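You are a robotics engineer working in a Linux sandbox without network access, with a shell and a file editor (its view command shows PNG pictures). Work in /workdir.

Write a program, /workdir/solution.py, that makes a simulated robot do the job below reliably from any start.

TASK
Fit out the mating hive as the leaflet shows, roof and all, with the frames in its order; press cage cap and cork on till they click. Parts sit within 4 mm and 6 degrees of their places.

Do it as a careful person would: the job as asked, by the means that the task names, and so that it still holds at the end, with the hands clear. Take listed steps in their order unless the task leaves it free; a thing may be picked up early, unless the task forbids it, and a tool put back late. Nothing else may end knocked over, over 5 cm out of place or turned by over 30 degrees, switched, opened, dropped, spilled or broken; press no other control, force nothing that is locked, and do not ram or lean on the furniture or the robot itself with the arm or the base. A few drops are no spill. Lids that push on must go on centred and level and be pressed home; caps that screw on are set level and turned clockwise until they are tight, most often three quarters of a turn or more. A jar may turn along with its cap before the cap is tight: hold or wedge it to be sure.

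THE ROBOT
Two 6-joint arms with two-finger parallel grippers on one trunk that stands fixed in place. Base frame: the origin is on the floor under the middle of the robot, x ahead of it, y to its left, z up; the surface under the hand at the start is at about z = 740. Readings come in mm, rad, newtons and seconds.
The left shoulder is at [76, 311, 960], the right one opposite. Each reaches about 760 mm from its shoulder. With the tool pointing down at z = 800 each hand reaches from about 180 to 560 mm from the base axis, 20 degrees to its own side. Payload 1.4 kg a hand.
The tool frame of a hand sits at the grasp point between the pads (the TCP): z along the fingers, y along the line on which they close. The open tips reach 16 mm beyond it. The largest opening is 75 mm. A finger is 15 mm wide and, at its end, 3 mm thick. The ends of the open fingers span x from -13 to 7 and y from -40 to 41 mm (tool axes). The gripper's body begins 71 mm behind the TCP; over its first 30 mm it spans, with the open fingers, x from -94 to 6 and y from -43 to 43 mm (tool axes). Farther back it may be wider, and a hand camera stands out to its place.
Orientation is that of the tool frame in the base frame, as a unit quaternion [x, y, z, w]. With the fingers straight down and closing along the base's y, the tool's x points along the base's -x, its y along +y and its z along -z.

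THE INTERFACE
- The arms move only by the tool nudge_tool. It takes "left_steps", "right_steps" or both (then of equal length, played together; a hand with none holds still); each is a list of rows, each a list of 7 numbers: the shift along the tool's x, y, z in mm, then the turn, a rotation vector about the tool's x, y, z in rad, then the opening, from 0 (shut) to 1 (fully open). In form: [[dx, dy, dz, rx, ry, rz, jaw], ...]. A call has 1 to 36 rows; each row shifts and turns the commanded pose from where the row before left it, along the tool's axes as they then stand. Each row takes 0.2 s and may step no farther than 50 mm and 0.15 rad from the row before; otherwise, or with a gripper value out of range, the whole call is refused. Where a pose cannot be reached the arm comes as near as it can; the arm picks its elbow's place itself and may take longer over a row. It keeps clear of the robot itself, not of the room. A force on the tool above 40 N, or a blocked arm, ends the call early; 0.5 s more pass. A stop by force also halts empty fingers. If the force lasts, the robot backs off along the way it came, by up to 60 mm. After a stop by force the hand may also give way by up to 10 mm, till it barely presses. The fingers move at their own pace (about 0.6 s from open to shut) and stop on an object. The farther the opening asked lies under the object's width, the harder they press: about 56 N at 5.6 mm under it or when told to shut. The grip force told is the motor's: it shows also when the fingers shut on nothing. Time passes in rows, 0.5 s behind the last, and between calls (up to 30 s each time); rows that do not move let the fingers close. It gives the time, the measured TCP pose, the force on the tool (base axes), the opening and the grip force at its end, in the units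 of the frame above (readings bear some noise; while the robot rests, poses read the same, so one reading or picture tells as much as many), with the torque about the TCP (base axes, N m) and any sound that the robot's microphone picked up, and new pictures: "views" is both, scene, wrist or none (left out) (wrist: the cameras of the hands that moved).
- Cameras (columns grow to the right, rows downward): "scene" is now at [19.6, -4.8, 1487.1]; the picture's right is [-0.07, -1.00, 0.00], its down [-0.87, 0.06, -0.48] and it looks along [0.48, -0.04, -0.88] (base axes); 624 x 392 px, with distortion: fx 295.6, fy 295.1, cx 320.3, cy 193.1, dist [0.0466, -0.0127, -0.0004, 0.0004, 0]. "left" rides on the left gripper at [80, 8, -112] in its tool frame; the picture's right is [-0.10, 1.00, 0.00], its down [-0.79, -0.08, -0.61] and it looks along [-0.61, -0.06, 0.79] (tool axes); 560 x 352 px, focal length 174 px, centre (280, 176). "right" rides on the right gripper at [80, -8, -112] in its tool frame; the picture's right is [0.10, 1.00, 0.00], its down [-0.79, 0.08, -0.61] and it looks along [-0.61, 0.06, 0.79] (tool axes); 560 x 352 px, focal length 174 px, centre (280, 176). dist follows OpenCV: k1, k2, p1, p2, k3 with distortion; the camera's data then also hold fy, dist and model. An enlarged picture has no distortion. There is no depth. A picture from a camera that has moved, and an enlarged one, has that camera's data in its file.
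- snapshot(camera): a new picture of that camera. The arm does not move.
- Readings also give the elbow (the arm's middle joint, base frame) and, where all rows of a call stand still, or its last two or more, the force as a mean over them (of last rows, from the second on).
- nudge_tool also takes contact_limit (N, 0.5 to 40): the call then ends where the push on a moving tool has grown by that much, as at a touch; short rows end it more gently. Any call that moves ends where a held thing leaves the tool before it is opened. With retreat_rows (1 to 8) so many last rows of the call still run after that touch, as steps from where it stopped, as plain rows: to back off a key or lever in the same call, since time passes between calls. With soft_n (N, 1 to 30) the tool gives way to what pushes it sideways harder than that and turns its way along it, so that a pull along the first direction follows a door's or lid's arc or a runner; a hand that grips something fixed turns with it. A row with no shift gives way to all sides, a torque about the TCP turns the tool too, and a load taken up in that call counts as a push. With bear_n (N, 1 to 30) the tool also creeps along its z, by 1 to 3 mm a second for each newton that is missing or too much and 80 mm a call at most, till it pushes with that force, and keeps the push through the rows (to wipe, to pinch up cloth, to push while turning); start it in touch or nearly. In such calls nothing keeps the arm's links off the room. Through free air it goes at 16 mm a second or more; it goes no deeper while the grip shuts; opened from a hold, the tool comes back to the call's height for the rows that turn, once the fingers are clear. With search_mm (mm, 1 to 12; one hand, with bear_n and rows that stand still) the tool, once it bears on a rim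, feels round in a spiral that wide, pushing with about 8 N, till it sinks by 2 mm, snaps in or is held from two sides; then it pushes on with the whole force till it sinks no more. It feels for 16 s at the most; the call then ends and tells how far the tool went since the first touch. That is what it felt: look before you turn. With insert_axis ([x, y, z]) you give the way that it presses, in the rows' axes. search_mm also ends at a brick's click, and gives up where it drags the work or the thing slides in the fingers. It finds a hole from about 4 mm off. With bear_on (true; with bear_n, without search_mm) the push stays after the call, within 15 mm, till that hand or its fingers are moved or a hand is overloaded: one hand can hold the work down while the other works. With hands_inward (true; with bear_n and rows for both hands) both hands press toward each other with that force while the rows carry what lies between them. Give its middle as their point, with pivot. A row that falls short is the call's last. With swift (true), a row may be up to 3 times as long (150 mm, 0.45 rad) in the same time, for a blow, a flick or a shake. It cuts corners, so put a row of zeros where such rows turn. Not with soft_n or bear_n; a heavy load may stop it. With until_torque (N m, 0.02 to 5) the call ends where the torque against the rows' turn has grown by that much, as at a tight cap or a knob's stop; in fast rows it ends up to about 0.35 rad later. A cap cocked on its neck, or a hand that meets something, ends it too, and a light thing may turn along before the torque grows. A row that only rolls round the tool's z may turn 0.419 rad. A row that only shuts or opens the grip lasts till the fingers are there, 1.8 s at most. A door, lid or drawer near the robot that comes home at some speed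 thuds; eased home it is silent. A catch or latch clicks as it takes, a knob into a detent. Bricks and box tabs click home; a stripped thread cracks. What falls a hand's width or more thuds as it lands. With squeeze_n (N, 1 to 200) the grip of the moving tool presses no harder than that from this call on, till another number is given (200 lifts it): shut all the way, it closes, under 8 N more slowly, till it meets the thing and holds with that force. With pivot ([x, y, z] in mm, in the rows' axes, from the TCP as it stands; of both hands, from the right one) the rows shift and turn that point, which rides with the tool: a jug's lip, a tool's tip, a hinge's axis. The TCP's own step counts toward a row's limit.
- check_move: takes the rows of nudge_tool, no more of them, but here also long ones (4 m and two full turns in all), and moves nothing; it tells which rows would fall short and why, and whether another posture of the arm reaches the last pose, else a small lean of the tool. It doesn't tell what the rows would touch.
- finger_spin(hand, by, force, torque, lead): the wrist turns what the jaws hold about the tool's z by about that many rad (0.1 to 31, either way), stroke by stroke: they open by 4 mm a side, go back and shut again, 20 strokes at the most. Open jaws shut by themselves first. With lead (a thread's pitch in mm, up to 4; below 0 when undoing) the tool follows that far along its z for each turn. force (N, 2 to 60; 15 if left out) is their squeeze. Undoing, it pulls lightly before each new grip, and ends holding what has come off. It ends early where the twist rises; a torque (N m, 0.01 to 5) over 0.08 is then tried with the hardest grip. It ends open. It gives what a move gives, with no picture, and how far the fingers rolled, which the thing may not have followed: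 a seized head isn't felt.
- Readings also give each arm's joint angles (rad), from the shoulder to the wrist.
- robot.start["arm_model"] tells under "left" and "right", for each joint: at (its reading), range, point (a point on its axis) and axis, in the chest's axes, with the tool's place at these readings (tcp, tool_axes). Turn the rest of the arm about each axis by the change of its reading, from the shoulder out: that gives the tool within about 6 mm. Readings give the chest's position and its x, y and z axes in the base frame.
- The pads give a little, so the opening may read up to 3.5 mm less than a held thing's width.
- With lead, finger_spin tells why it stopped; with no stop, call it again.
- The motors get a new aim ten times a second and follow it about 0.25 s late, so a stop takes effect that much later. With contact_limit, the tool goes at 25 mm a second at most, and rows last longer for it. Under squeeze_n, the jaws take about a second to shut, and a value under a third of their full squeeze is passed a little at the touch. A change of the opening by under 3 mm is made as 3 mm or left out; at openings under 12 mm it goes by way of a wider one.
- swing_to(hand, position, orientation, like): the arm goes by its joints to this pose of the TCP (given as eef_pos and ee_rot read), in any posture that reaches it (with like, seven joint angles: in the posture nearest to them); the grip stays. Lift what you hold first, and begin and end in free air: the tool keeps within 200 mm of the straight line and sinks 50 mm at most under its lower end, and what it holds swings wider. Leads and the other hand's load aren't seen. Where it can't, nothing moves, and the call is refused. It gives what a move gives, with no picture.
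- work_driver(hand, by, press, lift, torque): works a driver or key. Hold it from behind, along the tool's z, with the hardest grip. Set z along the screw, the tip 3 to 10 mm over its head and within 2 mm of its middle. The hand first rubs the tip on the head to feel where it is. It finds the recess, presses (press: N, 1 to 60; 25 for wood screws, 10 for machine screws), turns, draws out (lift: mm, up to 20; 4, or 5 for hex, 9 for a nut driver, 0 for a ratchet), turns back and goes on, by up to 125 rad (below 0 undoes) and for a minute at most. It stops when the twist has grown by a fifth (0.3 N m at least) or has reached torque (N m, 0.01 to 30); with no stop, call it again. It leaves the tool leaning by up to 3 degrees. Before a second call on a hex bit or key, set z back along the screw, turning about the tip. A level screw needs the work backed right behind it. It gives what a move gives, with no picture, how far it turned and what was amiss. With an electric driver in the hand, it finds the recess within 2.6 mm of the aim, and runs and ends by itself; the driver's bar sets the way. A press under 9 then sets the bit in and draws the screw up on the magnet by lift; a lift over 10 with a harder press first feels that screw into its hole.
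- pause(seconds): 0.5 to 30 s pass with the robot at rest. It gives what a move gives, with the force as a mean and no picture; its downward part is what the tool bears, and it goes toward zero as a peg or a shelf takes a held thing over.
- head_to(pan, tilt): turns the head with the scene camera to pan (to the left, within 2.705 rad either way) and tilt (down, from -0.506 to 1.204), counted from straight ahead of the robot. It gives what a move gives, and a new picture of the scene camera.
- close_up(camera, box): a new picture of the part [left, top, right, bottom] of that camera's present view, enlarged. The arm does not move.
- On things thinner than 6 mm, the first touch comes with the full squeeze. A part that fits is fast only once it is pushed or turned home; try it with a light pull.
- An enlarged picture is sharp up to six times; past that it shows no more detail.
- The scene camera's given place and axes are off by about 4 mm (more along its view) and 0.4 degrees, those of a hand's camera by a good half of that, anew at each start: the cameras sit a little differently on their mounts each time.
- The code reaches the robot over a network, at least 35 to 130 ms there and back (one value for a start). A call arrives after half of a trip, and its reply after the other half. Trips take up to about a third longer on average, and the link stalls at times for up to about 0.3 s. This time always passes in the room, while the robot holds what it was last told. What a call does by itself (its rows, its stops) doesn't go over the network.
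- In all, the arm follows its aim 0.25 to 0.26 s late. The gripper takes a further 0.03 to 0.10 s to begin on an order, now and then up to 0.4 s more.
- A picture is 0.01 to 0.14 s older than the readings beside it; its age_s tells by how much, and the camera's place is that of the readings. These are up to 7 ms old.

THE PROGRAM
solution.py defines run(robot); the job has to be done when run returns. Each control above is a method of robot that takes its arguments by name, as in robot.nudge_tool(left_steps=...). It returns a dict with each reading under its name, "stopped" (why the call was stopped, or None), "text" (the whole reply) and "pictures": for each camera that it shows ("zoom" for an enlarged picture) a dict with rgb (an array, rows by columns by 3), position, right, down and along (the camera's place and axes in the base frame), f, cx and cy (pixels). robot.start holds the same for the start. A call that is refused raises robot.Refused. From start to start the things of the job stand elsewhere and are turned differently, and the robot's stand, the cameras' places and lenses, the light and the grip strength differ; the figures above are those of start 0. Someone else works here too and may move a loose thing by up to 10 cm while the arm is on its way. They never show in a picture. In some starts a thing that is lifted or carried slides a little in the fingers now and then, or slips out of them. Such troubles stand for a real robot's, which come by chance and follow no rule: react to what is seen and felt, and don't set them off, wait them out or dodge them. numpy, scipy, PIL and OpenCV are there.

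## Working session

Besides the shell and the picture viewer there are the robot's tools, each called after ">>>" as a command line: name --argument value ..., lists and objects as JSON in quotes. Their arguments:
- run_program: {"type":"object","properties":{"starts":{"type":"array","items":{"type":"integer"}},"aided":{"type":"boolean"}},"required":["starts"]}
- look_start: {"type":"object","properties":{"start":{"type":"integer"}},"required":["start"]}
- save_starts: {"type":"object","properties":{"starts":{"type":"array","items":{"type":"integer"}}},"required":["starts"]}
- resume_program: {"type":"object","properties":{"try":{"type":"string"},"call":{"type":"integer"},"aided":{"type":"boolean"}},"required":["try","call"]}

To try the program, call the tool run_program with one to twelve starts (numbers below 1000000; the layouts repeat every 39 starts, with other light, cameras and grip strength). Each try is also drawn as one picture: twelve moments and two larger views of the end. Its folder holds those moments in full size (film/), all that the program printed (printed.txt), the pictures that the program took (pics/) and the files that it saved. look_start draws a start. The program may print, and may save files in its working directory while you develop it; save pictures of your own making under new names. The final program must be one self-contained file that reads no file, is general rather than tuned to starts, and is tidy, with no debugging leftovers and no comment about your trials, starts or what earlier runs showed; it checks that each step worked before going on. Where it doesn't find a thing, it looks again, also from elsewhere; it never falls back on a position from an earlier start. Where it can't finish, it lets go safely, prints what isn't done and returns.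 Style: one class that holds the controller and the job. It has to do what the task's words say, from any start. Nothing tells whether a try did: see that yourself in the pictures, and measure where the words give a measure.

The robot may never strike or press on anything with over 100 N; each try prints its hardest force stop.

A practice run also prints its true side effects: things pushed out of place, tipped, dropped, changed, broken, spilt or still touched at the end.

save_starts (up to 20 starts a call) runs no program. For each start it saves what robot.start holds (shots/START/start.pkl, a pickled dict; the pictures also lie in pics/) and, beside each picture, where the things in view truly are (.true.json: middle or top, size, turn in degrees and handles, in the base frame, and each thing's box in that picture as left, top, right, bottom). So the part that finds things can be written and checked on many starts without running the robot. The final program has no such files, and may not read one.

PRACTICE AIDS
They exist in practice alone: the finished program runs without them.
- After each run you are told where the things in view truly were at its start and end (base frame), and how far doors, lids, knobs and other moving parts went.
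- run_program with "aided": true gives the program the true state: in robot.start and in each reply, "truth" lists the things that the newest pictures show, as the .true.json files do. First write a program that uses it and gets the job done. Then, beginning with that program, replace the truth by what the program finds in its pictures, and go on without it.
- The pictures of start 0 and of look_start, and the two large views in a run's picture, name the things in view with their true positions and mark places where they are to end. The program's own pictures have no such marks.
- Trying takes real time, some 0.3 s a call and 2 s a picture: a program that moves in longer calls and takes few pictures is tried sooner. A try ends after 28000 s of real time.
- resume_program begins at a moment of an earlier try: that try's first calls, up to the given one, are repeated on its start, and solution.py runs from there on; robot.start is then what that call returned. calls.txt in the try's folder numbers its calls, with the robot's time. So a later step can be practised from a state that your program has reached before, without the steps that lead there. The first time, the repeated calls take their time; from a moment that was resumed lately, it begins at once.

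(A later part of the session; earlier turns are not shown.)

>>> run_program --starts '[0,1,2,3,4,5,6,7,8,9,10,11]' --aided true

```text
start 0: the program crashed; ended at 4 s after 9 calls; force stops 0; side effects: none; picture: runs/010_start0/film.png
truly, at the start (base frame, mm): hive box middle [496.0, 12.0, 807.0], turned -83.0 degrees; landing board middle [617.0, 245.0, 753.0], turned 170.0 degrees; mouse guard middle [760.0, 351.0, 745.0], turned -179.0 degrees; foundation frame middle [457.0, 357.0, 797.0], turned -97.0 degrees; brood frame middle [447.0, 278.0, 797.0], turned -97.0 degrees; brood frame middle [462.0, 397.0, 797.0], turned -97.0 degrees; honey frame middle [452.0, 317.0, 797.0], turned -97.0 degrees; frame feeder middle [321.0, 204.0, 787.0], turned 1.0 degrees; feeder float middle [642.0, -65.0, 782.0], turned 1.0 degrees; crown board middle [378.0, -388.0, 755.0], turned -86.0 degrees; queen cage middle [659.0, 61.0, 776.0], turned 108.0 degrees; hive roof middle [653.0, -393.0, 773.0], turned -35.0 degrees; cage cap middle [436.0, -223.0, 746.0], turned 62.0 degrees; feed cork middle [345.0, -88.0, 752.0], turned -13.0 degrees; frame rack middle [451.0, 307.0, 787.0], turned -97.0 degrees; parts block middle [600.0, 360.0, 752.0], turned -90.0 degrees
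truly, at the end (base frame, mm): hive box middle [496.0, 12.0, 807.0], turned -83.0 degrees; landing board middle [617.0, 245.0, 753.0], turned 170.0 degrees; mouse guard middle [760.0, 351.0, 745.0], turned -179.0 degrees; foundation frame middle [457.0, 357.0, 797.0], turned -97.0 degrees; brood frame middle [447.0, 278.0, 797.0], turned -97.0 degrees; brood frame middle [462.0, 397.0, 797.0], turned -97.0 degrees; honey frame middle [452.0, 317.0, 797.0], turned -97.0 degrees; frame feeder middle [321.0, 204.0, 787.0], turned 1.0 degrees; crown board middle [378.0, -388.0, 755.0], turned -86.0 degrees; queen cage middle [659.0, 61.0, 776.0], turned 108.0 degrees; hive roof middle [653.0, -393.0, 773.0], turned -35.0 degrees; cage cap middle [436.0, -223.0, 746.0], turned 62.0 degrees; feed cork middle [345.0, -88.0, 752.0], turned -13.0 degrees
Traceback (most recent call last):
  File "solution.py", line 17, in run
    b=np.array(th['hive box']['centre']); k=np.array(th['frame rack']['centre']); c=np.array(th['crown board']['centre'])
                                                     ~~^^^^^^^^^^^^^^
KeyError: 'frame rack'

start 1: the program crashed; ended at 5 s after 9 calls; force stops 0; side effects: none; picture: runs/010_start1/film.png
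truly, at the start (base frame, mm): hive box middle [578.0, -44.0, 807.0], turned -88.0 degrees; foundation frame middle [537.0, 336.0, 797.0], turned -89.0 degrees; brood frame middle [538.0, 256.0, 797.0], turned -89.0 degrees; brood frame middle [536.0, 376.0, 797.0], turned -89.0 degrees; honey frame middle [537.0, 296.0, 797.0], turned -89.0 degrees; frame feeder middle [539.0, 201.0, 797.0], turned -89.0 degrees; feeder float middle [434.0, -20.0, 782.0], turned 6.0 degrees; crown board middle [479.0, -369.0, 755.0], turned -89.0 degrees; queen cage middle [796.0, 139.0, 776.0], turned 23.0 degrees; hive roof middle [708.0, -384.0, 773.0], turned -97.0 degrees; cage cap middle [380.0, 52.0, 746.0], turned 176.0 degrees; feed cork middle [442.0, -187.0, 752.0], turned -63.0 degrees; frame rack middle [538.0, 286.0, 787.0], turned -89.0 degrees
truly, at the end (base frame, mm): hive box middle [578.0, -44.0, 807.0], turned -88.0 degrees; foundation frame middle [537.0, 336.0, 797.0], turned -89.0 degrees; brood frame middle [538.0, 256.0, 797.0], turned -89.0 degrees; brood frame middle [536.0, 376.0, 797.0], turned -89.0 degrees; honey frame middle [537.0, 296.0, 797.0], turned -89.0 degrees; frame feeder middle [539.0, 201.0, 797.0], turned -89.0 degrees; feeder float middle [434.0, -20.0, 782.0], turned 6.0 degrees; crown board middle [479.0, -369.0, 755.0], turned -89.0 degrees; queen cage middle [796.0, 139.0, 776.0], turned 23.0 degrees; hive roof middle [708.0, -384.0, 773.0], turned -97.0 degrees; cage cap middle [380.0, 52.0, 746.0], turned 176.0 degrees; feed cork middle [442.0, -187.0, 752.0], turned -63.0 degrees
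Traceback (most recent call last):
  File "solution.py", line 17, in run
    b=np.array(th['hive box']['centre']); k=np.array(th['frame rack']['centre']); c=np.array(th['crown board']['centre'])
                                                     ~~^^^^^^^^^^^^^^
KeyError: 'frame rack'

start 2: the program crashed; ended at 5 s after 9 calls; force stops 0; side effects: none; picture: runs/010_start2/film.png
truly, at the start (base frame, mm): hive box middle [469.0, -38.0, 807.0], turned -89.0 degrees; landing board middle [561.0, 196.0, 753.0], turned -91.0 degrees; foundation frame middle [375.0, 308.0, 797.0], turned -95.0 degrees; brood frame middle [368.0, 228.0, 797.0], turned -95.0 degrees; brood frame middle [378.0, 348.0, 797.0], turned -95.0 degrees; honey frame middle [371.0, 268.0, 797.0], turned -95.0 degrees; frame feeder middle [363.0, 173.0, 797.0], turned -95.0 degrees; feeder float middle [319.0, 37.0, 782.0], turned 6.0 degrees; crown board middle [380.0, -362.0, 755.0], turned -91.0 degrees; queen cage middle [749.0, 131.0, 776.0], turned 101.0 degrees; hive roof middle [619.0, -341.0, 773.0], turned 93.0 degrees; feed cork middle [329.0, -109.0, 752.0], turned -165.0 degrees; frame rack middle [370.0, 258.0, 787.0], turned -95.0 degrees; parts block middle [600.0, 310.0, 752.0], turned -90.0 degrees
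truly, at the end (base frame, mm): hive box middle [469.0, -38.0, 807.0], turned -89.0 degrees; landing board middle [561.0, 196.0, 753.0], turned -91.0 degrees; foundation frame middle [375.0, 308.0, 797.0], turned -95.0 degrees; brood frame middle [368.0, 228.0, 797.0], turned -95.0 degrees; brood frame middle [378.0, 348.0, 797.0], turned -95.0 degrees; honey frame middle [371.0, 268.0, 797.0], turned -95.0 degrees; frame feeder middle [363.0, 173.0, 797.0], turned -95.0 degrees; feeder float middle [319.0, 37.0, 782.0], turned 6.0 degrees; crown board middle [380.0, -362.0, 755.0], turned -91.0 degrees; queen cage middle [749.0, 131.0, 776.0], turned 101.0 degrees; hive roof middle [619.0, -341.0, 773.0], turned 93.0 degrees; feed cork middle [329.0, -109.0, 752.0], turned -165.0 degrees
Traceback (most recent call last):
  File "solution.py", line 17, in run
    b=np.array(th['hive box']['centre']); k=np.array(th['frame rack']['centre']); c=np.array(th['crown board']['centre'])
                                                     ~~^^^^^^^^^^^^^^
KeyError: 'frame rack'

start 3: the program ran to its end; ended at 26 s after 22 calls; force stops 0; side effects: none; picture: runs/010_start3/film.png
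truly, at the start (base frame, mm): hive box middle [470.0, -21.0, 807.0], turned -21.0 degrees; landing board middle [550.0, 191.0, 753.0], turned 42.0 degrees; mouse guard middle [459.0, 441.0, 745.0], turned -176.0 degrees; foundation frame middle [290.0, 347.0, 797.0], turned -88.0 degrees; brood frame middle [292.0, 267.0, 797.0], turned -88.0 degrees; brood frame middle [289.0, 387.0, 797.0], turned -88.0 degrees; honey frame middle [291.0, 307.0, 797.0], turned -88.0 degrees; frame feeder middle [430.0, 514.0, 787.0], turned -85.0 degrees; feeder float middle [240.0, 89.0, 782.0], turned 17.0 degrees; crown board middle [302.0, -318.0, 755.0], turned -93.0 degrees; queen cage middle [648.0, 346.0, 776.0], turned 92.0 degrees; hive roof middle [506.0, -317.0, 773.0], turned -93.0 degrees; cage cap middle [261.0, -38.0, 746.0], turned 111.0 degrees; feed cork middle [254.0, -89.0, 752.0], turned -164.0 degrees; frame rack middle [292.0, 297.0, 787.0], turned -88.0 degrees; parts block middle [500.0, 360.0, 752.0], turned -90.0 degrees
truly, at the end (base frame, mm): hive box middle [470.0, -21.0, 807.0], turned -21.0 degrees; landing board middle [550.0, 191.0, 753.0], turned 42.0 degrees; mouse guard middle [459.0, 441.0, 745.0], turned -176.0 degrees; foundation frame middle [290.0, 347.0, 797.0], turned -88.0 degrees; brood frame middle [292.0, 267.0, 797.0], turned -88.0 degrees; brood frame middle [289.0, 387.0, 797.0], turned -88.0 degrees; honey frame middle [291.0, 307.0, 797.0], turned -88.0 degrees; frame feeder middle [430.0, 514.0, 787.0], turned -85.0 degrees; feeder float middle [240.0, 89.0, 782.0], turned 17.0 degrees; crown board middle [302.0, -318.0, 755.0], turned -93.0 degrees; queen cage middle [648.0, 346.0, 776.0], turned 92.0 degrees;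 hive roof middle [506.0, -317.0, 773.0], turned -93.0 degrees; cage cap middle [261.0, -38.0, 746.0], turned 111.0 degrees; feed cork middle [254.0, -89.0, 752.0], turned -164.0 degrees; leaflet middle [745.0, 76.0, 873.0], turned -88.0 degrees; frame rack middle [292.0, 297.0, 787.0], turned -88.0 degrees

start 4: the program crashed; ended at 5 s after 9 calls; force stops 0; side effects: none; picture: runs/010_start4/film.png
truly, at the start (base frame, mm): hive box middle [609.0, -92.0, 807.0], turned 59.0 degrees; landing board middle [694.0, 152.0, 753.0], turned -119.0 degrees; mouse guard middle [770.0, 388.0, 745.0], turned 135.0 degrees; foundation frame middle [437.0, 326.0, 797.0], turned -87.0 degrees; brood frame middle [441.0, 246.0, 797.0], turned -87.0 degrees; brood frame middle [435.0, 366.0, 797.0], turned -87.0 degrees; honey frame middle [439.0, 286.0, 797.0], turned -87.0 degrees; frame feeder middle [393.0, 58.0, 787.0], turned -166.0 degrees; feeder float middle [564.0, 154.0, 782.0], turned 167.0 degrees; crown board middle [437.0, -410.0, 755.0], turned -96.0 degrees; queen cage middle [626.0, 450.0, 776.0], turned 6.0 degrees; hive roof middle [709.0, -425.0, 773.0], turned 17.0 degrees; cage cap middle [409.0, -150.0, 746.0], turned -90.0 degrees; feed cork middle [407.0, -84.0, 752.0], turned -44.0 degrees; frame rack middle [440.0, 276.0, 787.0], turned -87.0 degrees
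truly, at the end (base frame, mm): hive box middle [609.0, -92.0, 807.0], turned 59.0 degrees; landing board middle [694.0, 152.0, 753.0], turned -119.0 degrees; mouse guard middle [770.0, 388.0, 745.0], turned 135.0 degrees; foundation frame middle [437.0, 326.0, 797.0], turned -87.0 degrees; brood frame middle [441.0, 246.0, 797.0], turned -87.0 degrees; brood frame middle [435.0, 366.0, 797.0], turned -87.0 degrees; honey frame middle [439.0, 286.0, 797.0], turned -87.0 degrees; frame feeder middle [393.0, 58.0, 787.0], turned -166.0 degrees; feeder float middle [564.0, 154.0, 782.0], turned 167.0 degrees; crown board middle [437.0, -410.0, 755.0], turned -96.0 degrees; queen cage middle [626.0, 450.0, 776.0], turned 6.0 degrees; hive roof middle [709.0, -425.0, 773.0], turned 17.0 degrees; cage cap middle [409.0, -150.0, 746.0], turned -90.0 degrees; feed cork middle [407.0, -84.0, 752.0], turned -44.0 degrees
Traceback (most recent call last):
  File "solution.py", line 17, in run
    b=np.array(th['hive box']['centre']); k=np.array(th['frame rack']['centre']); c=np.array(th['crown board']['centre'])
                                                     ~~^^^^^^^^^^^^^^
KeyError: 'frame rack'

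start 5: the program crashed; ended at 5 s after 9 calls; force stops 0; side effects: none; picture: runs/010_start5/film.png
truly, at the start (base frame, mm): hive box middle [577.0, -67.0, 807.0], turned 95.0 degrees; landing board middle [680.0, 192.0, 753.0], turned 66.0 degrees; mouse guard middle [541.0, 258.0, 745.0], turned 106.0 degrees; foundation frame middle [408.0, 303.0, 797.0], turned -87.0 degrees; brood frame middle [412.0, 223.0, 797.0], turned -87.0 degrees; brood frame middle [406.0, 343.0, 797.0], turned -87.0 degrees; honey frame middle [410.0, 263.0, 797.0], turned -87.0 degrees; frame feeder middle [403.0, -87.0, 787.0], turned 178.0 degrees; feeder float middle [338.0, 42.0, 782.0], turned 4.0 degrees; crown board middle [450.0, -450.0, 755.0], turned -66.0 degrees; queen cage middle [575.0, 355.0, 776.0], turned 96.0 degrees; hive roof middle [701.0, -433.0, 773.0], turned -98.0 degrees; cage cap middle [506.0, -274.0, 746.0], turned 159.0 degrees; feed cork middle [332.0, -210.0, 752.0], turned 82.0 degrees; frame rack middle [410.0, 253.0, 787.0], turned -87.0 degrees
truly, at the end (base frame, mm): hive box middle [577.0, -67.0, 807.0], turned 95.0 degrees; landing board middle [680.0, 192.0, 753.0], turned 66.0 degrees; mouse guard middle [541.0, 258.0, 745.0], turned 106.0 degrees; foundation frame middle [408.0, 303.0, 797.0], turned -87.0 degrees; brood frame middle [412.0, 223.0, 797.0], turned -87.0 degrees; brood frame middle [406.0, 343.0, 797.0], turned -87.0 degrees; honey frame middle [410.0, 263.0, 797.0], turned -87.0 degrees; frame feeder middle [403.0, -87.0, 787.0], turned 178.0 degrees; feeder float middle [338.0, 42.0, 782.0], turned 4.0 degrees; crown board middle [450.0, -450.0, 755.0], turned -66.0 degrees; queen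 cage middle [575.0, 355.0, 776.0], turned 96.0 degrees; hive roof middle [701.0, -433.0, 773.0], turned -98.0 degrees; cage cap middle [506.0, -274.0, 746.0], turned 159.0 degrees; feed cork middle [332.0, -210.0, 752.0], turned 82.0 degrees
Traceback (most recent call last):
  File "solution.py", line 17, in run
    b=np.array(th['hive box']['centre']); k=np.array(th['frame rack']['centre']); c=np.array(th['crown board']['centre'])
                                                     ~~^^^^^^^^^^^^^^
KeyError: 'frame rack'

start 6: the program crashed; ended at 5 s after 9 calls; force stops 0; side effects: none; picture: runs/010_start6/film.png
truly, at the start (base frame, mm): hive box middle [528.0, -114.0, 807.0], turned -92.0 degrees; landing board middle [691.0, 130.0, 753.0], turned 179.0 degrees; mouse guard middle [739.0, 1.0, 745.0], turned -24.0 degrees; foundation frame middle [506.0, 247.0, 797.0], turned -97.0 degrees; brood frame middle [497.0, 168.0, 797.0], turned -97.0 degrees; brood frame middle [511.0, 287.0, 797.0], turned -97.0 degrees; honey frame middle [501.0, 208.0, 797.0], turned -97.0 degrees; frame feeder middle [490.0, 113.0, 797.0], turned -97.0 degrees; feeder float middle [367.0, -66.0, 782.0], turned 10.0 degrees; crown board middle [436.0, -484.0, 755.0], turned -93.0 degrees; queen cage middle [364.0, 136.0, 776.0], turned 154.0 degrees; hive roof middle [655.0, -423.0, 773.0], turned -85.0 degrees; feed cork middle [469.0, -290.0, 752.0], turned -133.0 degrees; frame rack middle [500.0, 198.0, 787.0], turned -97.0 degrees
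truly, at the end (base frame, mm): hive box middle [528.0, -114.0, 807.0], turned -92.0 degrees; landing board middle [691.0, 130.0, 753.0], turned 179.0 degrees; mouse guard middle [739.0, 1.0, 745.0], turned -24.0 degrees; foundation frame middle [506.0, 247.0, 797.0], turned -97.0 degrees; brood frame middle [497.0, 168.0, 797.0], turned -97.0 degrees; brood frame middle [511.0, 287.0, 797.0], turned -97.0 degrees; honey frame middle [501.0, 208.0, 797.0], turned -97.0 degrees; frame feeder middle [490.0, 113.0, 797.0], turned -97.0 degrees; feeder float middle [367.0, -66.0, 782.0], turned 10.0 degrees; crown board middle [436.0, -484.0, 755.0], turned -93.0 degrees; queen cage middle [364.0, 136.0, 776.0], turned 154.0 degrees; hive roof middle [655.0, -423.0, 773.0], turned -85.0 degrees; feed cork middle [469.0, -290.0, 752.0], turned -133.0 degrees
Traceback (most recent call last):
  File "solution.py", line 17, in run
    b=np.array(th['hive box']['centre']); k=np.array(th['frame rack']['centre']); c=np.array(th['crown board']['centre'])
                                                     ~~^^^^^^^^^^^^^^
KeyError: 'frame rack'

start 7: the program crashed; ended at 5 s after 9 calls; force stops 0; side effects: none; picture: runs/010_start7/film.png
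truly, at the start (base frame, mm): hive box middle [550.0, -111.0, 807.0], turned -16.0 degrees; landing board middle [669.0, 138.0, 753.0], turned -76.0 degrees; mouse guard middle [785.0, 297.0, 745.0], turned 144.0 degrees; foundation frame middle [442.0, 246.0, 797.0], turned -83.0 degrees; brood frame middle [452.0, 167.0, 797.0], turned -83.0 degrees; brood frame middle [437.0, 286.0, 797.0], turned -83.0 degrees; honey frame middle [447.0, 206.0, 797.0], turned -83.0 degrees; frame feeder middle [458.0, 112.0, 797.0], turned -83.0 degrees; feeder float middle [373.0, -12.0, 782.0], turned -3.0 degrees; crown board middle [387.0, -471.0, 755.0], turned -83.0 degrees; queen cage middle [657.0, 343.0, 776.0], turned -131.0 degrees; hive roof middle [608.0, -424.0, 773.0], turned -92.0 degrees; cage cap middle [484.0, -289.0, 746.0], turned -12.0 degrees; feed cork middle [319.0, -197.0, 752.0], turned -21.0 degrees; frame rack middle [448.0, 196.0, 787.0], turned -83.0 degrees; parts block middle [600.0, 260.0, 752.0], turned -90.0 degrees
truly, at the end (base frame, mm): hive box middle [550.0, -111.0, 807.0], turned -16.0 degrees; landing board middle [669.0, 138.0, 753.0], turned -76.0 degrees; mouse guard middle [785.0, 297.0, 745.0], turned 144.0 degrees; foundation frame middle [442.0, 246.0, 797.0], turned -83.0 degrees; brood frame middle [452.0, 167.0, 797.0], turned -83.0 degrees; brood frame middle [437.0, 286.0, 797.0], turned -83.0 degrees; honey frame middle [447.0, 206.0, 797.0], turned -83.0 degrees; frame feeder middle [458.0, 112.0, 797.0], turned -83.0 degrees; feeder float middle [373.0, -12.0, 782.0], turned -3.0 degrees; crown board middle [387.0, -471.0, 755.0], turned -83.0 degrees; queen cage middle [657.0, 343.0, 776.0], turned -131.0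 degrees; hive roof middle [608.0, -424.0, 773.0], turned -92.0 degrees; cage cap middle [484.0, -289.0, 746.0], turned -12.0 degrees; feed cork middle [319.0, -197.0, 752.0], turned -21.0 degrees
Traceback (most recent call last):
  File "solution.py", line 17, in run
    b=np.array(th['hive box']['centre']); k=np.array(th['frame rack']['centre']); c=np.array(th['crown board']['centre'])
                                                     ~~^^^^^^^^^^^^^^
KeyError: 'frame rack'

start 8: the program crashed; ended at 5 s after 9 calls; force stops 0; side effects: none; picture: runs/010_start8/film.png
truly, at the start (base frame, mm): hive box middle [501.0, -165.0, 807.0], turned -83.0 degrees; landing board middle [674.0, -7.0, 753.0], turned -3.0 degrees; mouse guard middle [689.0, 296.0, 745.0], turned -48.0 degrees; foundation frame middle [436.0, 201.0, 797.0], turned -86.0 degrees; brood frame middle [442.0, 121.0, 797.0], turned -86.0 degrees; brood frame middle [433.0, 241.0, 797.0], turned -86.0 degrees; honey frame middle [439.0, 161.0, 797.0], turned -86.0 degrees; frame feeder middle [348.0, -109.0, 787.0], turned -8.0 degrees; feeder float middle [645.0, -132.0, 782.0], turned 168.0 degrees; crown board middle [429.0, -467.0, 755.0], turned -93.0 degrees; queen cage middle [506.0, 370.0, 776.0], turned 101.0 degrees; hive roof middle [624.0, -458.0, 773.0], turned -89.0 degrees; cage cap middle [349.0, -294.0, 746.0], turned -82.0 degrees; feed cork middle [318.0, -220.0, 752.0], turned -95.0 degrees; frame rack middle [440.0, 151.0, 787.0], turned -86.0 degrees; parts block middle [600.0, 210.0, 752.0], turned -90.0 degrees
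truly, at the end (base frame, mm): hive box middle [501.0, -165.0, 807.0], turned -83.0 degrees; landing board middle [674.0, -7.0, 753.0], turned -3.0 degrees; mouse guard middle [689.0, 296.0, 745.0], turned -48.0 degrees; foundation frame middle [436.0, 201.0, 797.0], turned -86.0 degrees; brood frame middle [442.0, 121.0, 797.0], turned -86.0 degrees; brood frame middle [433.0, 241.0, 797.0], turned -86.0 degrees; honey frame middle [439.0, 161.0, 797.0], turned -86.0 degrees; frame feeder middle [348.0, -109.0, 787.0], turned -8.0 degrees; feeder float middle [645.0, -132.0, 782.0], turned 168.0 degrees; crown board middle [429.0, -467.0, 755.0], turned -93.0 degrees; queen cage middle [506.0, 370.0, 776.0], turned 101.0 degrees; hive roof middle [624.0, -458.0, 773.0], turned -89.0 degrees; cage cap middle [349.0, -294.0, 746.0], turned -82.0 degrees; feed cork middle [318.0, -220.0, 752.0], turned -95.0 degrees
Traceback (most recent call last):
  File "solution.py", line 17, in run
    b=np.array(th['hive box']['centre']); k=np.array(th['frame rack']['centre']); c=np.array(th['crown board']['centre'])
                                                     ~~^^^^^^^^^^^^^^
KeyError: 'frame rack'

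start 9: the program ran to its end; ended at 26 s after 22 calls; force stops 0; side effects: none; picture: runs/010_start9/film.png
truly, at the start (base frame, mm): hive box middle [409.0, 9.0, 807.0], turned -100.0 degrees; landing board middle [477.0, 230.0, 753.0], turned 93.0 degrees; mouse guard middle [516.0, 478.0, 760.0], turned -114.0 degrees; foundation frame middle [305.0, 433.0, 797.0], turned -86.0 degrees; brood frame middle [311.0, 353.0, 797.0], turned -86.0 degrees; brood frame middle [303.0, 473.0, 797.0], turned -86.0 degrees; honey frame middle [308.0, 393.0, 797.0], turned -86.0 degrees; frame feeder middle [315.0, 299.0, 797.0], turned -86.0 degrees; feeder float middle [236.0, 149.0, 782.0], turned 128.0 degrees; crown board middle [304.0, -292.0, 755.0], turned -88.0 degrees; queen cage middle [589.0, 183.0, 776.0], turned 51.0 degrees; hive roof middle [555.0, -331.0, 773.0], turned -7.0 degrees; cage cap middle [605.0, -154.0, 746.0], turned 107.0 degrees; feed cork middle [236.0, -18.0, 752.0], turned -166.0 degrees; frame rack middle [309.0, 383.0, 787.0], turned -86.0 degrees; parts block middle [461.0, 443.0, 752.0], turned -88.0 degrees
truly, at the end (base frame, mm): hive box middle [409.0, 9.0, 807.0], turned -100.0 degrees; landing board middle [477.0, 230.0, 753.0], turned 93.0 degrees; mouse guard middle [516.0, 478.0, 760.0], turned -114.0 degrees; foundation frame middle [305.0, 433.0, 797.0], turned -86.0 degrees; brood frame middle [311.0, 353.0, 797.0], turned -86.0 degrees; brood frame middle [303.0, 473.0, 797.0], turned -86.0 degrees; honey frame middle [308.0, 393.0, 797.0], turned -86.0 degrees; frame feeder middle [315.0, 299.0, 797.0], turned -86.0 degrees; feeder float middle [236.0, 149.0, 782.0], turned 128.0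 degrees; crown board middle [304.0, -292.0, 755.0], turned -88.0 degrees; queen cage middle [589.0, 183.0, 776.0], turned 51.0 degrees; hive roof middle [555.0, -331.0, 773.0], turned -7.0 degrees; cage cap middle [605.0, -154.0, 746.0], turned 107.0 degrees; feed cork middle [236.0, -18.0, 752.0], turned -166.0 degrees; frame rack middle [309.0, 383.0, 787.0], turned -86.0 degrees; parts block middle [461.0, 443.0, 752.0], turned -88.0 degrees

start 10: the program ran to its end; ended at 27 s after 22 calls; force stops 0; side effects: none; picture: runs/010_start10/film.png
truly, at the start (base frame, mm): hive box middle [383.0, -87.0, 807.0], turned -94.0 degrees; landing board middle [566.0, -30.0, 753.0], turned -21.0 degrees; mouse guard middle [428.0, 351.0, 745.0], turned 104.0 degrees; foundation frame middle [278.0, 236.0, 797.0], turned -85.0 degrees; brood frame middle [284.0, 156.0, 797.0], turned -85.0 degrees; brood frame middle [275.0, 276.0, 797.0], turned -85.0 degrees; honey frame middle [281.0, 196.0, 797.0], turned -85.0 degrees; frame feeder middle [289.0, 101.0, 797.0], turned -85.0 degrees; feeder float middle [224.0, -114.0, 782.0], turned 21.0 degrees; crown board middle [301.0, -442.0, 755.0], turned -75.0 degrees; queen cage middle [269.0, 356.0, 776.0], turned -85.0 degrees; hive roof middle [583.0, -481.0, 773.0], turned -148.0 degrees; feed cork middle [256.0, -261.0, 752.0], turned 176.0 degrees; frame rack middle [282.0, 186.0, 787.0], turned -85.0 degrees; parts block middle [500.0, 260.0, 752.0], turned -90.0 degrees
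truly, at the end (base frame, mm): hive box middle [383.0, -87.0, 807.0], turned -94.0 degrees; landing board middle [566.0, -30.0, 753.0], turned -21.0 degrees; mouse guard middle [428.0, 351.0, 745.0], turned 104.0 degrees; foundation frame middle [278.0, 236.0, 797.0], turned -85.0 degrees; brood frame middle [284.0, 156.0, 797.0], turned -85.0 degrees; brood frame middle [275.0, 276.0, 797.0], turned -85.0 degrees; honey frame middle [281.0, 196.0, 797.0], turned -85.0 degrees; frame feeder middle [289.0, 101.0, 797.0], turned -85.0 degrees; feeder float middle [224.0, -114.0, 782.0], turned 21.0 degrees; crown board middle [301.0, -442.0, 755.0], turned -75.0 degrees; queen cage middle [269.0, 356.0, 776.0], turned -85.0 degrees; hive roof middle [583.0, -481.0, 773.0], turned -148.0 degrees; feed cork middle [256.0, -261.0, 752.0], turned 176.0 degrees; frame rack middle [282.0, 186.0, 787.0], turned -85.0 degrees; leaflet middle [755.0, -99.0, 873.0], turned -92.0 degrees

start 11: the program ran to its end; ended at 27 s after 22 calls; force stops 0; side effects: none; picture: runs/010_start11/film.png
truly, at the start (base frame, mm): hive box middle [393.0, -4.0, 807.0], turned -87.0 degrees; landing board middle [559.0, -82.0, 753.0], turned -85.0 degrees; mouse guard middle [567.0, 98.0, 745.0], turned -167.0 degrees; foundation frame middle [335.0, 357.0, 797.0], turned -97.0 degrees; brood frame middle [325.0, 277.0, 797.0], turned -97.0 degrees; brood frame middle [340.0, 396.0, 797.0], turned -97.0 degrees; honey frame middle [330.0, 317.0, 797.0], turned -97.0 degrees; frame feeder middle [319.0, 222.0, 797.0], turned -97.0 degrees; feeder float middle [238.0, 76.0, 782.0], turned -162.0 degrees; crown board middle [273.0, -326.0, 755.0], turned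 -91.0 degrees; queen cage middle [197.0, 303.0, 776.0], turned -66.0 degrees; hive roof middle [498.0, -320.0, 773.0], turned -83.0 degrees; cage cap middle [235.0, -97.0, 746.0], turned -130.0 degrees; feed cork middle [221.0, -163.0, 752.0], turned -92.0 degrees; frame rack middle [329.0, 307.0, 787.0], turned -97.0 degrees; parts block middle [500.0, 360.0, 752.0], turned -90.0 degrees
truly, at the end (base frame, mm): hive box middle [393.0, -4.0, 807.0], turned -87.0 degrees; mouse guard middle [567.0, 98.0, 745.0], turned -167.0 degrees; foundation frame middle [335.0, 357.0, 797.0], turned -97.0 degrees; brood frame middle [325.0, 277.0, 797.0], turned -97.0 degrees; brood frame middle [340.0, 396.0, 797.0], turned -97.0 degrees; honey frame middle [330.0, 317.0, 797.0], turned -97.0 degrees; frame feeder middle [319.0, 222.0, 797.0], turned -97.0 degrees; feeder float middle [238.0, 76.0, 782.0], turned -162.0 degrees; crown board middle [273.0, -326.0, 755.0], turned -91.0 degrees; queen cage middle [197.0, 303.0, 776.0], turned -66.0 degrees; hive roof middle [498.0, -320.0, 773.0], turned -83.0 degrees; cage cap middle [235.0, -97.0, 746.0], turned -130.0 degrees; feed cork middle [221.0, -163.0, 752.0], turned -92.0 degrees; frame rack middle [329.0, 307.0, 787.0], turned -97.0 degrees; leaflet middle [760.0, 71.0, 873.0], turned -88.0 degrees
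```

```bash
cd /workdir && ls && wc -l dev/*.py tools/*.py solution.py && ls runs
```

```text
dev
pics
runs
shots
solution.py
start0
tools
view
  113 dev/kin.py
   41 dev/parts.py
  108 dev/vis.py
   42 tools/bundle.py
   37 tools/meas.py
   16 tools/mont.py
   11 tools/sum.py
   16 tools/sum2.py
   26 solution.py
  410 total
002_start1
004_start0
005_start0
005_start1
006_start1
006_start2
006_start9
007_start0
008_start0
008_start11
009_start18
009_start22
010_start0
010_start1
010_start10
010_start11
010_start2
010_start3
010_start4
010_start5
010_start6
010_start7
010_start8
010_start9
```

```bash
cd /workdir && cat dev/kin.py
```

```text
import numpy as np
from scipy.spatial.transform import Rotation as Rot
def pose(p=(0,0,0), R=None):
    T=np.eye(4); T[:3,3]=p
    if R is not None: T[:3,:3]=R
    return T
def rot(axis,ang):
    a=np.asarray(axis,float); return Rot.from_rotvec(a/np.linalg.norm(a)*ang).as_matrix()
def inv(T):
    R=T[:3,:3].T; return pose(-R@T[:3,3],R)
def reading(r,h):
    return pose(r[h+'_eef_pos'],Rot.from_quat(r[h+'_ee_rot']).as_matrix())
def diff(A,B):
    return np.r_[B[:3,3]-A[:3,3],np.degrees(Rot.from_matrix(B[:3,:3]@A[:3,:3].T).as_rotvec())]
def fk(m,q,chest=(0,0,960)):
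    T=np.eye(4)
    for i in range(7):
        a=np.array(m['axis'][i])
        if not a.any(): continue
        R=rot(a,q[i]-m['at'][i]); p=np.array(m['point'][i])
        T=T@pose(p-R@p,R)
    return pose(chest)@T@pose(m['tcp'],np.array(m['tool_axes']).T)
def tool(az,pitch,roll):
    "az: heading, pitch: lean forward from straight down, roll about tool z"
    D=np.diag([-1.,1,-1])
    return rot([0,0,1],np.radians(az))@rot([0,1,0],-np.radians(pitch))@D@rot([0,0,1],np.radians(roll))
def rows(A,B,jaw,step=30,turn=0.12):
    D=inv(A)@B
    rv=Rot.from_matrix(D[:3,:3]).as_rotvec()
    n=int(max(1,np.ceil(np.linalg.norm(D[:3,3])/step),np.ceil(np.linalg.norm(rv)/turn)))
    out=[]
    for i in range(n):
        Ri=Rot.from_rotvec(rv*i/n).as_matrix()
        out.append([*map(float,Ri.T@D[:3,3]/n),*map(float,rv/n),float(jaw)])
    return out

SIDE={'left':1,'right':-1}
LO=np.array([-2.5,-1.536,0.035,-1.536,-1.536,-2.059]); HI=np.array([2.5,2.059,3.054,1.536,1.536,2.059])
def joints(r,h):
    q=r[h+'_joint angles']; s=SIDE[h]
    return np.array([-s*q[0],q[1],q[3],q[4],s*(q[5]-np.pi/2),-s*q[6]])
def FK(h,q):
    e1=np.pi/2-q[1]; e2=e1+0.24-q[2]; e3=e1-q[2]-q[3]
    Rz=rot([0,0,1],q[0])
    W=np.array([60,300*SIDE[h],960.])+Rz@[20+264*np.cos(e1)+252.25*np.cos(e2)+74*np.cos(e3),0,264*np.sin(e1)+252.25*np.sin(e2)+74*np.sin(e3)]
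    R=Rz@rot([0,1,0],-(e3+np.pi/2))@rot([1,0,0],q[4])@np.diag([-1.,1,-1])@rot([0,0,1],q[5])
    return pose(W+R@[44,0,166.3],R)
def IK(h,T):
    T=np.asarray(T); R=T[...,:3,:3]; W=T[...,:3,3]-R@np.array([44,0,166.3])-[60,300*SIDE[h],960]
    az=np.arctan2(W[...,1],W[...,0]); c,s=np.cos(az),np.sin(az)
    loc=lambda v:(c*v[...,0]+s*v[...,1],-s*v[...,0]+c*v[...,1],v[...,2])
    zu,zn,zz=loc(R[...,2]); e3=np.arctan2(zz,zu); b=np.arcsin(np.clip(zn,-1,1))
    r=np.arctan2(loc(R[...,0])[1],loc(R[...,1])[1])
    u=np.hypot(W[...,0],W[...,1])-20-74*np.cos(e3); v=W[...,2]-74*np.sin(e3)
    k=(u*u+v*v-264**2-252.25**2)/(2*264*252.25); bend=np.arccos(np.clip(k,-1,1))
    e1=np.arctan2(v,u)+np.arctan2(252.25*np.sin(bend),264+252.25*np.cos(bend))
    q4=(e1-bend-0.24-e3+np.pi)%(2*np.pi)-np.pi
    q=np.stack([az,np.pi/2-e1,bend+0.24,q4,b,r],-1)
    ok=(np.abs(k)<1)&np.all((q>LO)&(q<HI),-1)
    return q,ok
def camera_of(h):
    s=SIDE[h]
    z=np.array([-0.61,-0.06*s,0.79]); x=np.array([-0.10*s,1,0]); z/=np.linalg.norm(z); x-=z*(x@z); x/=np.linalg.norm(x)
    return pose([80,8*s,-112],np.c_[x,np.cross(z,x),z])
def project(p,X):
    d=np.asarray(X,float)-p['position']; z=d@p['along']
    return np.stack([p['cx']+p['f']*(d@p['right'])/z,p['cy']+p['f']*(d@p['down'])/z],-1)
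def zoombox(p,X,zoom):
    H,W=p['rgb'].shape[:2]; u,v=project(p,X); w,h=int(round(W/zoom)),int(round(H/zoom))
    l=int(np.clip(u-w/2,0,W-w)); t=int(np.clip(v-h/2,0,H-h))
    return [l,t,l+w,t+h]
def swing(robot,h,C):
    return robot.swing_to(hand=h,position=C[:3,3].tolist(),orientation=Rot.from_matrix(C[:3,:3]).as_quat().tolist())
def FKb(h,Q):
    Q=np.atleast_2d(Q); n=len(Q)
    e1=np.pi/2-Q[:,1]; e2=e1+0.24-Q[:,2]; e3=e1-Q[:,2]-Q[:,3]
    u=20+264*np.cos(e1)+252.25*np.cos(e2)+74*np.cos(e3); v=264*np.sin(e1)+252.25*np.sin(e2)+74*np.sin(e3)
    W=np.c_[60+u*np.cos(Q[:,0]),300*SIDE[h]+u*np.sin(Q[:,0]),960+v]
    R=Rot.from_euler('ZYX',np.c_[Q[:,0],-(e3+np.pi/2),Q[:,4]]).as_matrix()@np.diag([-1.,1,-1])@Rot.from_euler('z',Q[:,5]).as_matrix()
    T=np.tile(np.eye(4),(n,1,1)); T[:,:3,:3]=R; T[:,:3,3]=W+R@np.array([44,0,166.3])
    return T
def viewpose(h,target,eye,zmin=950,xmax=640,seed=0):
    "joint vector whose wrist camera is near eye and sees target clear of the fingers"
    rng=np.random.default_rng(seed)
    Q=rng.uniform([-1.4,-0.5,0.5,-0.5,-1.2,-1.9],[1.4,1.4,2.4,1.45,1.2,1.9],(300000,6))
    T=FKb(h,Q); Cm=T@camera_of(h)
    d=np.einsum('nji,nj->ni',Cm[:,:3,:3],np.array(target)-Cm[:,:3,3])
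    u,v=174*d[:,0]/d[:,2],174*d[:,1]/d[:,2]
    ok=(d[:,2]>0)&(abs(u)<170)&(v<-60)&(v>-130)&(T[:,2,3]>zmin)&(Cm[:,2,3]>zmin)&(T[:,0,3]<xmax)&((T@[-90,0,-71,1])[:,0]<xmax+30)&((T@[-90,0,-71,1])[:,2]>zmin)
    c=np.linalg.norm(Cm[:,:3,3]-eye,axis=1)+0.1*abs(u)+1e5*~ok
    return Q[c.argmin()]
FING=[(x,r,z) for z,r,xs in ((14,2,(4,-4)),(6,2.5,(3.5,-5,-14)),(-2,3,(3,-6,-15,-23)),(-11,4.5,(2,-9,-20,-31)),(-21,7,(0,-13,-26,-39)),(-33,9.5,(-3,-20,-37,-54)),(-48,12,(-5,-24,-44,-64,-84))) for x in xs]
def spheres(h,w):
    S=[(x,s*(w/2+r),z,r) for x,r,z in FING for s in (1,-1)]
    S+=[(x,y,-69,14) for x in (-6,-31,-57,-82) for y in (-30,0,30)]+[(-44,0,z,32) for z in (-100,-135,-166)]+[(-82,0,-92,16),(81,8*SIDE[h],-116,17)]+[(x,0,-117,8) for x in (0,20,40,60)]
    return np.array(S,float)
def safeview(h,target,eye,truth,margin=25,zmin=790,seed=0,n=400000):
    rng=np.random.default_rng(seed)
    Q=rng.uniform([-1.4,-0.5,0.5,-0.5,-1.2,-1.9],[1.4,1.5,2.4,1.45,1.2,1.9],(n,6))
    T=FKb(h,Q); Cm=T@camera_of(h)
    d=np.einsum('nji,nj->ni',Cm[:,:3,:3],np.array(target)-Cm[:,:3,3])
    u,v=174*d[:,0]/d[:,2],174*d[:,1]/d[:,2]
    ok=(d[:,2]>0)&(abs(u)<170)&(v<-50)&(v>-130)
    c=np.linalg.norm(Cm[:,:3,3]-eye,axis=1)+0.1*abs(u)+1e5*~ok
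    S=spheres(h,75)
    for i in np.argsort(c)[:3000]:
        X=S[:,:3]@T[i,:3,:3].T+T[i,:3,3]; r=S[:,3]+margin
        if (X[:,2]-r<zmin).any() or ((X[:,0]-r<200)&(X[:,2]-r<930)).any() or (X[:,0]+r>680).any(): continue
        good=True
        for t in truth:
            L=(X-t['centre'])@rot([0,0,1],np.radians(t['yaw']))
            if (np.linalg.norm(np.maximum(np.abs(L)-np.array(t['size'])/2,0),axis=1)<r).any(): good=False;break
        if good and IK(h,pose([0,0,max(0,1000-T[i,2,3])])@T[i])[1]: return T[i]
```

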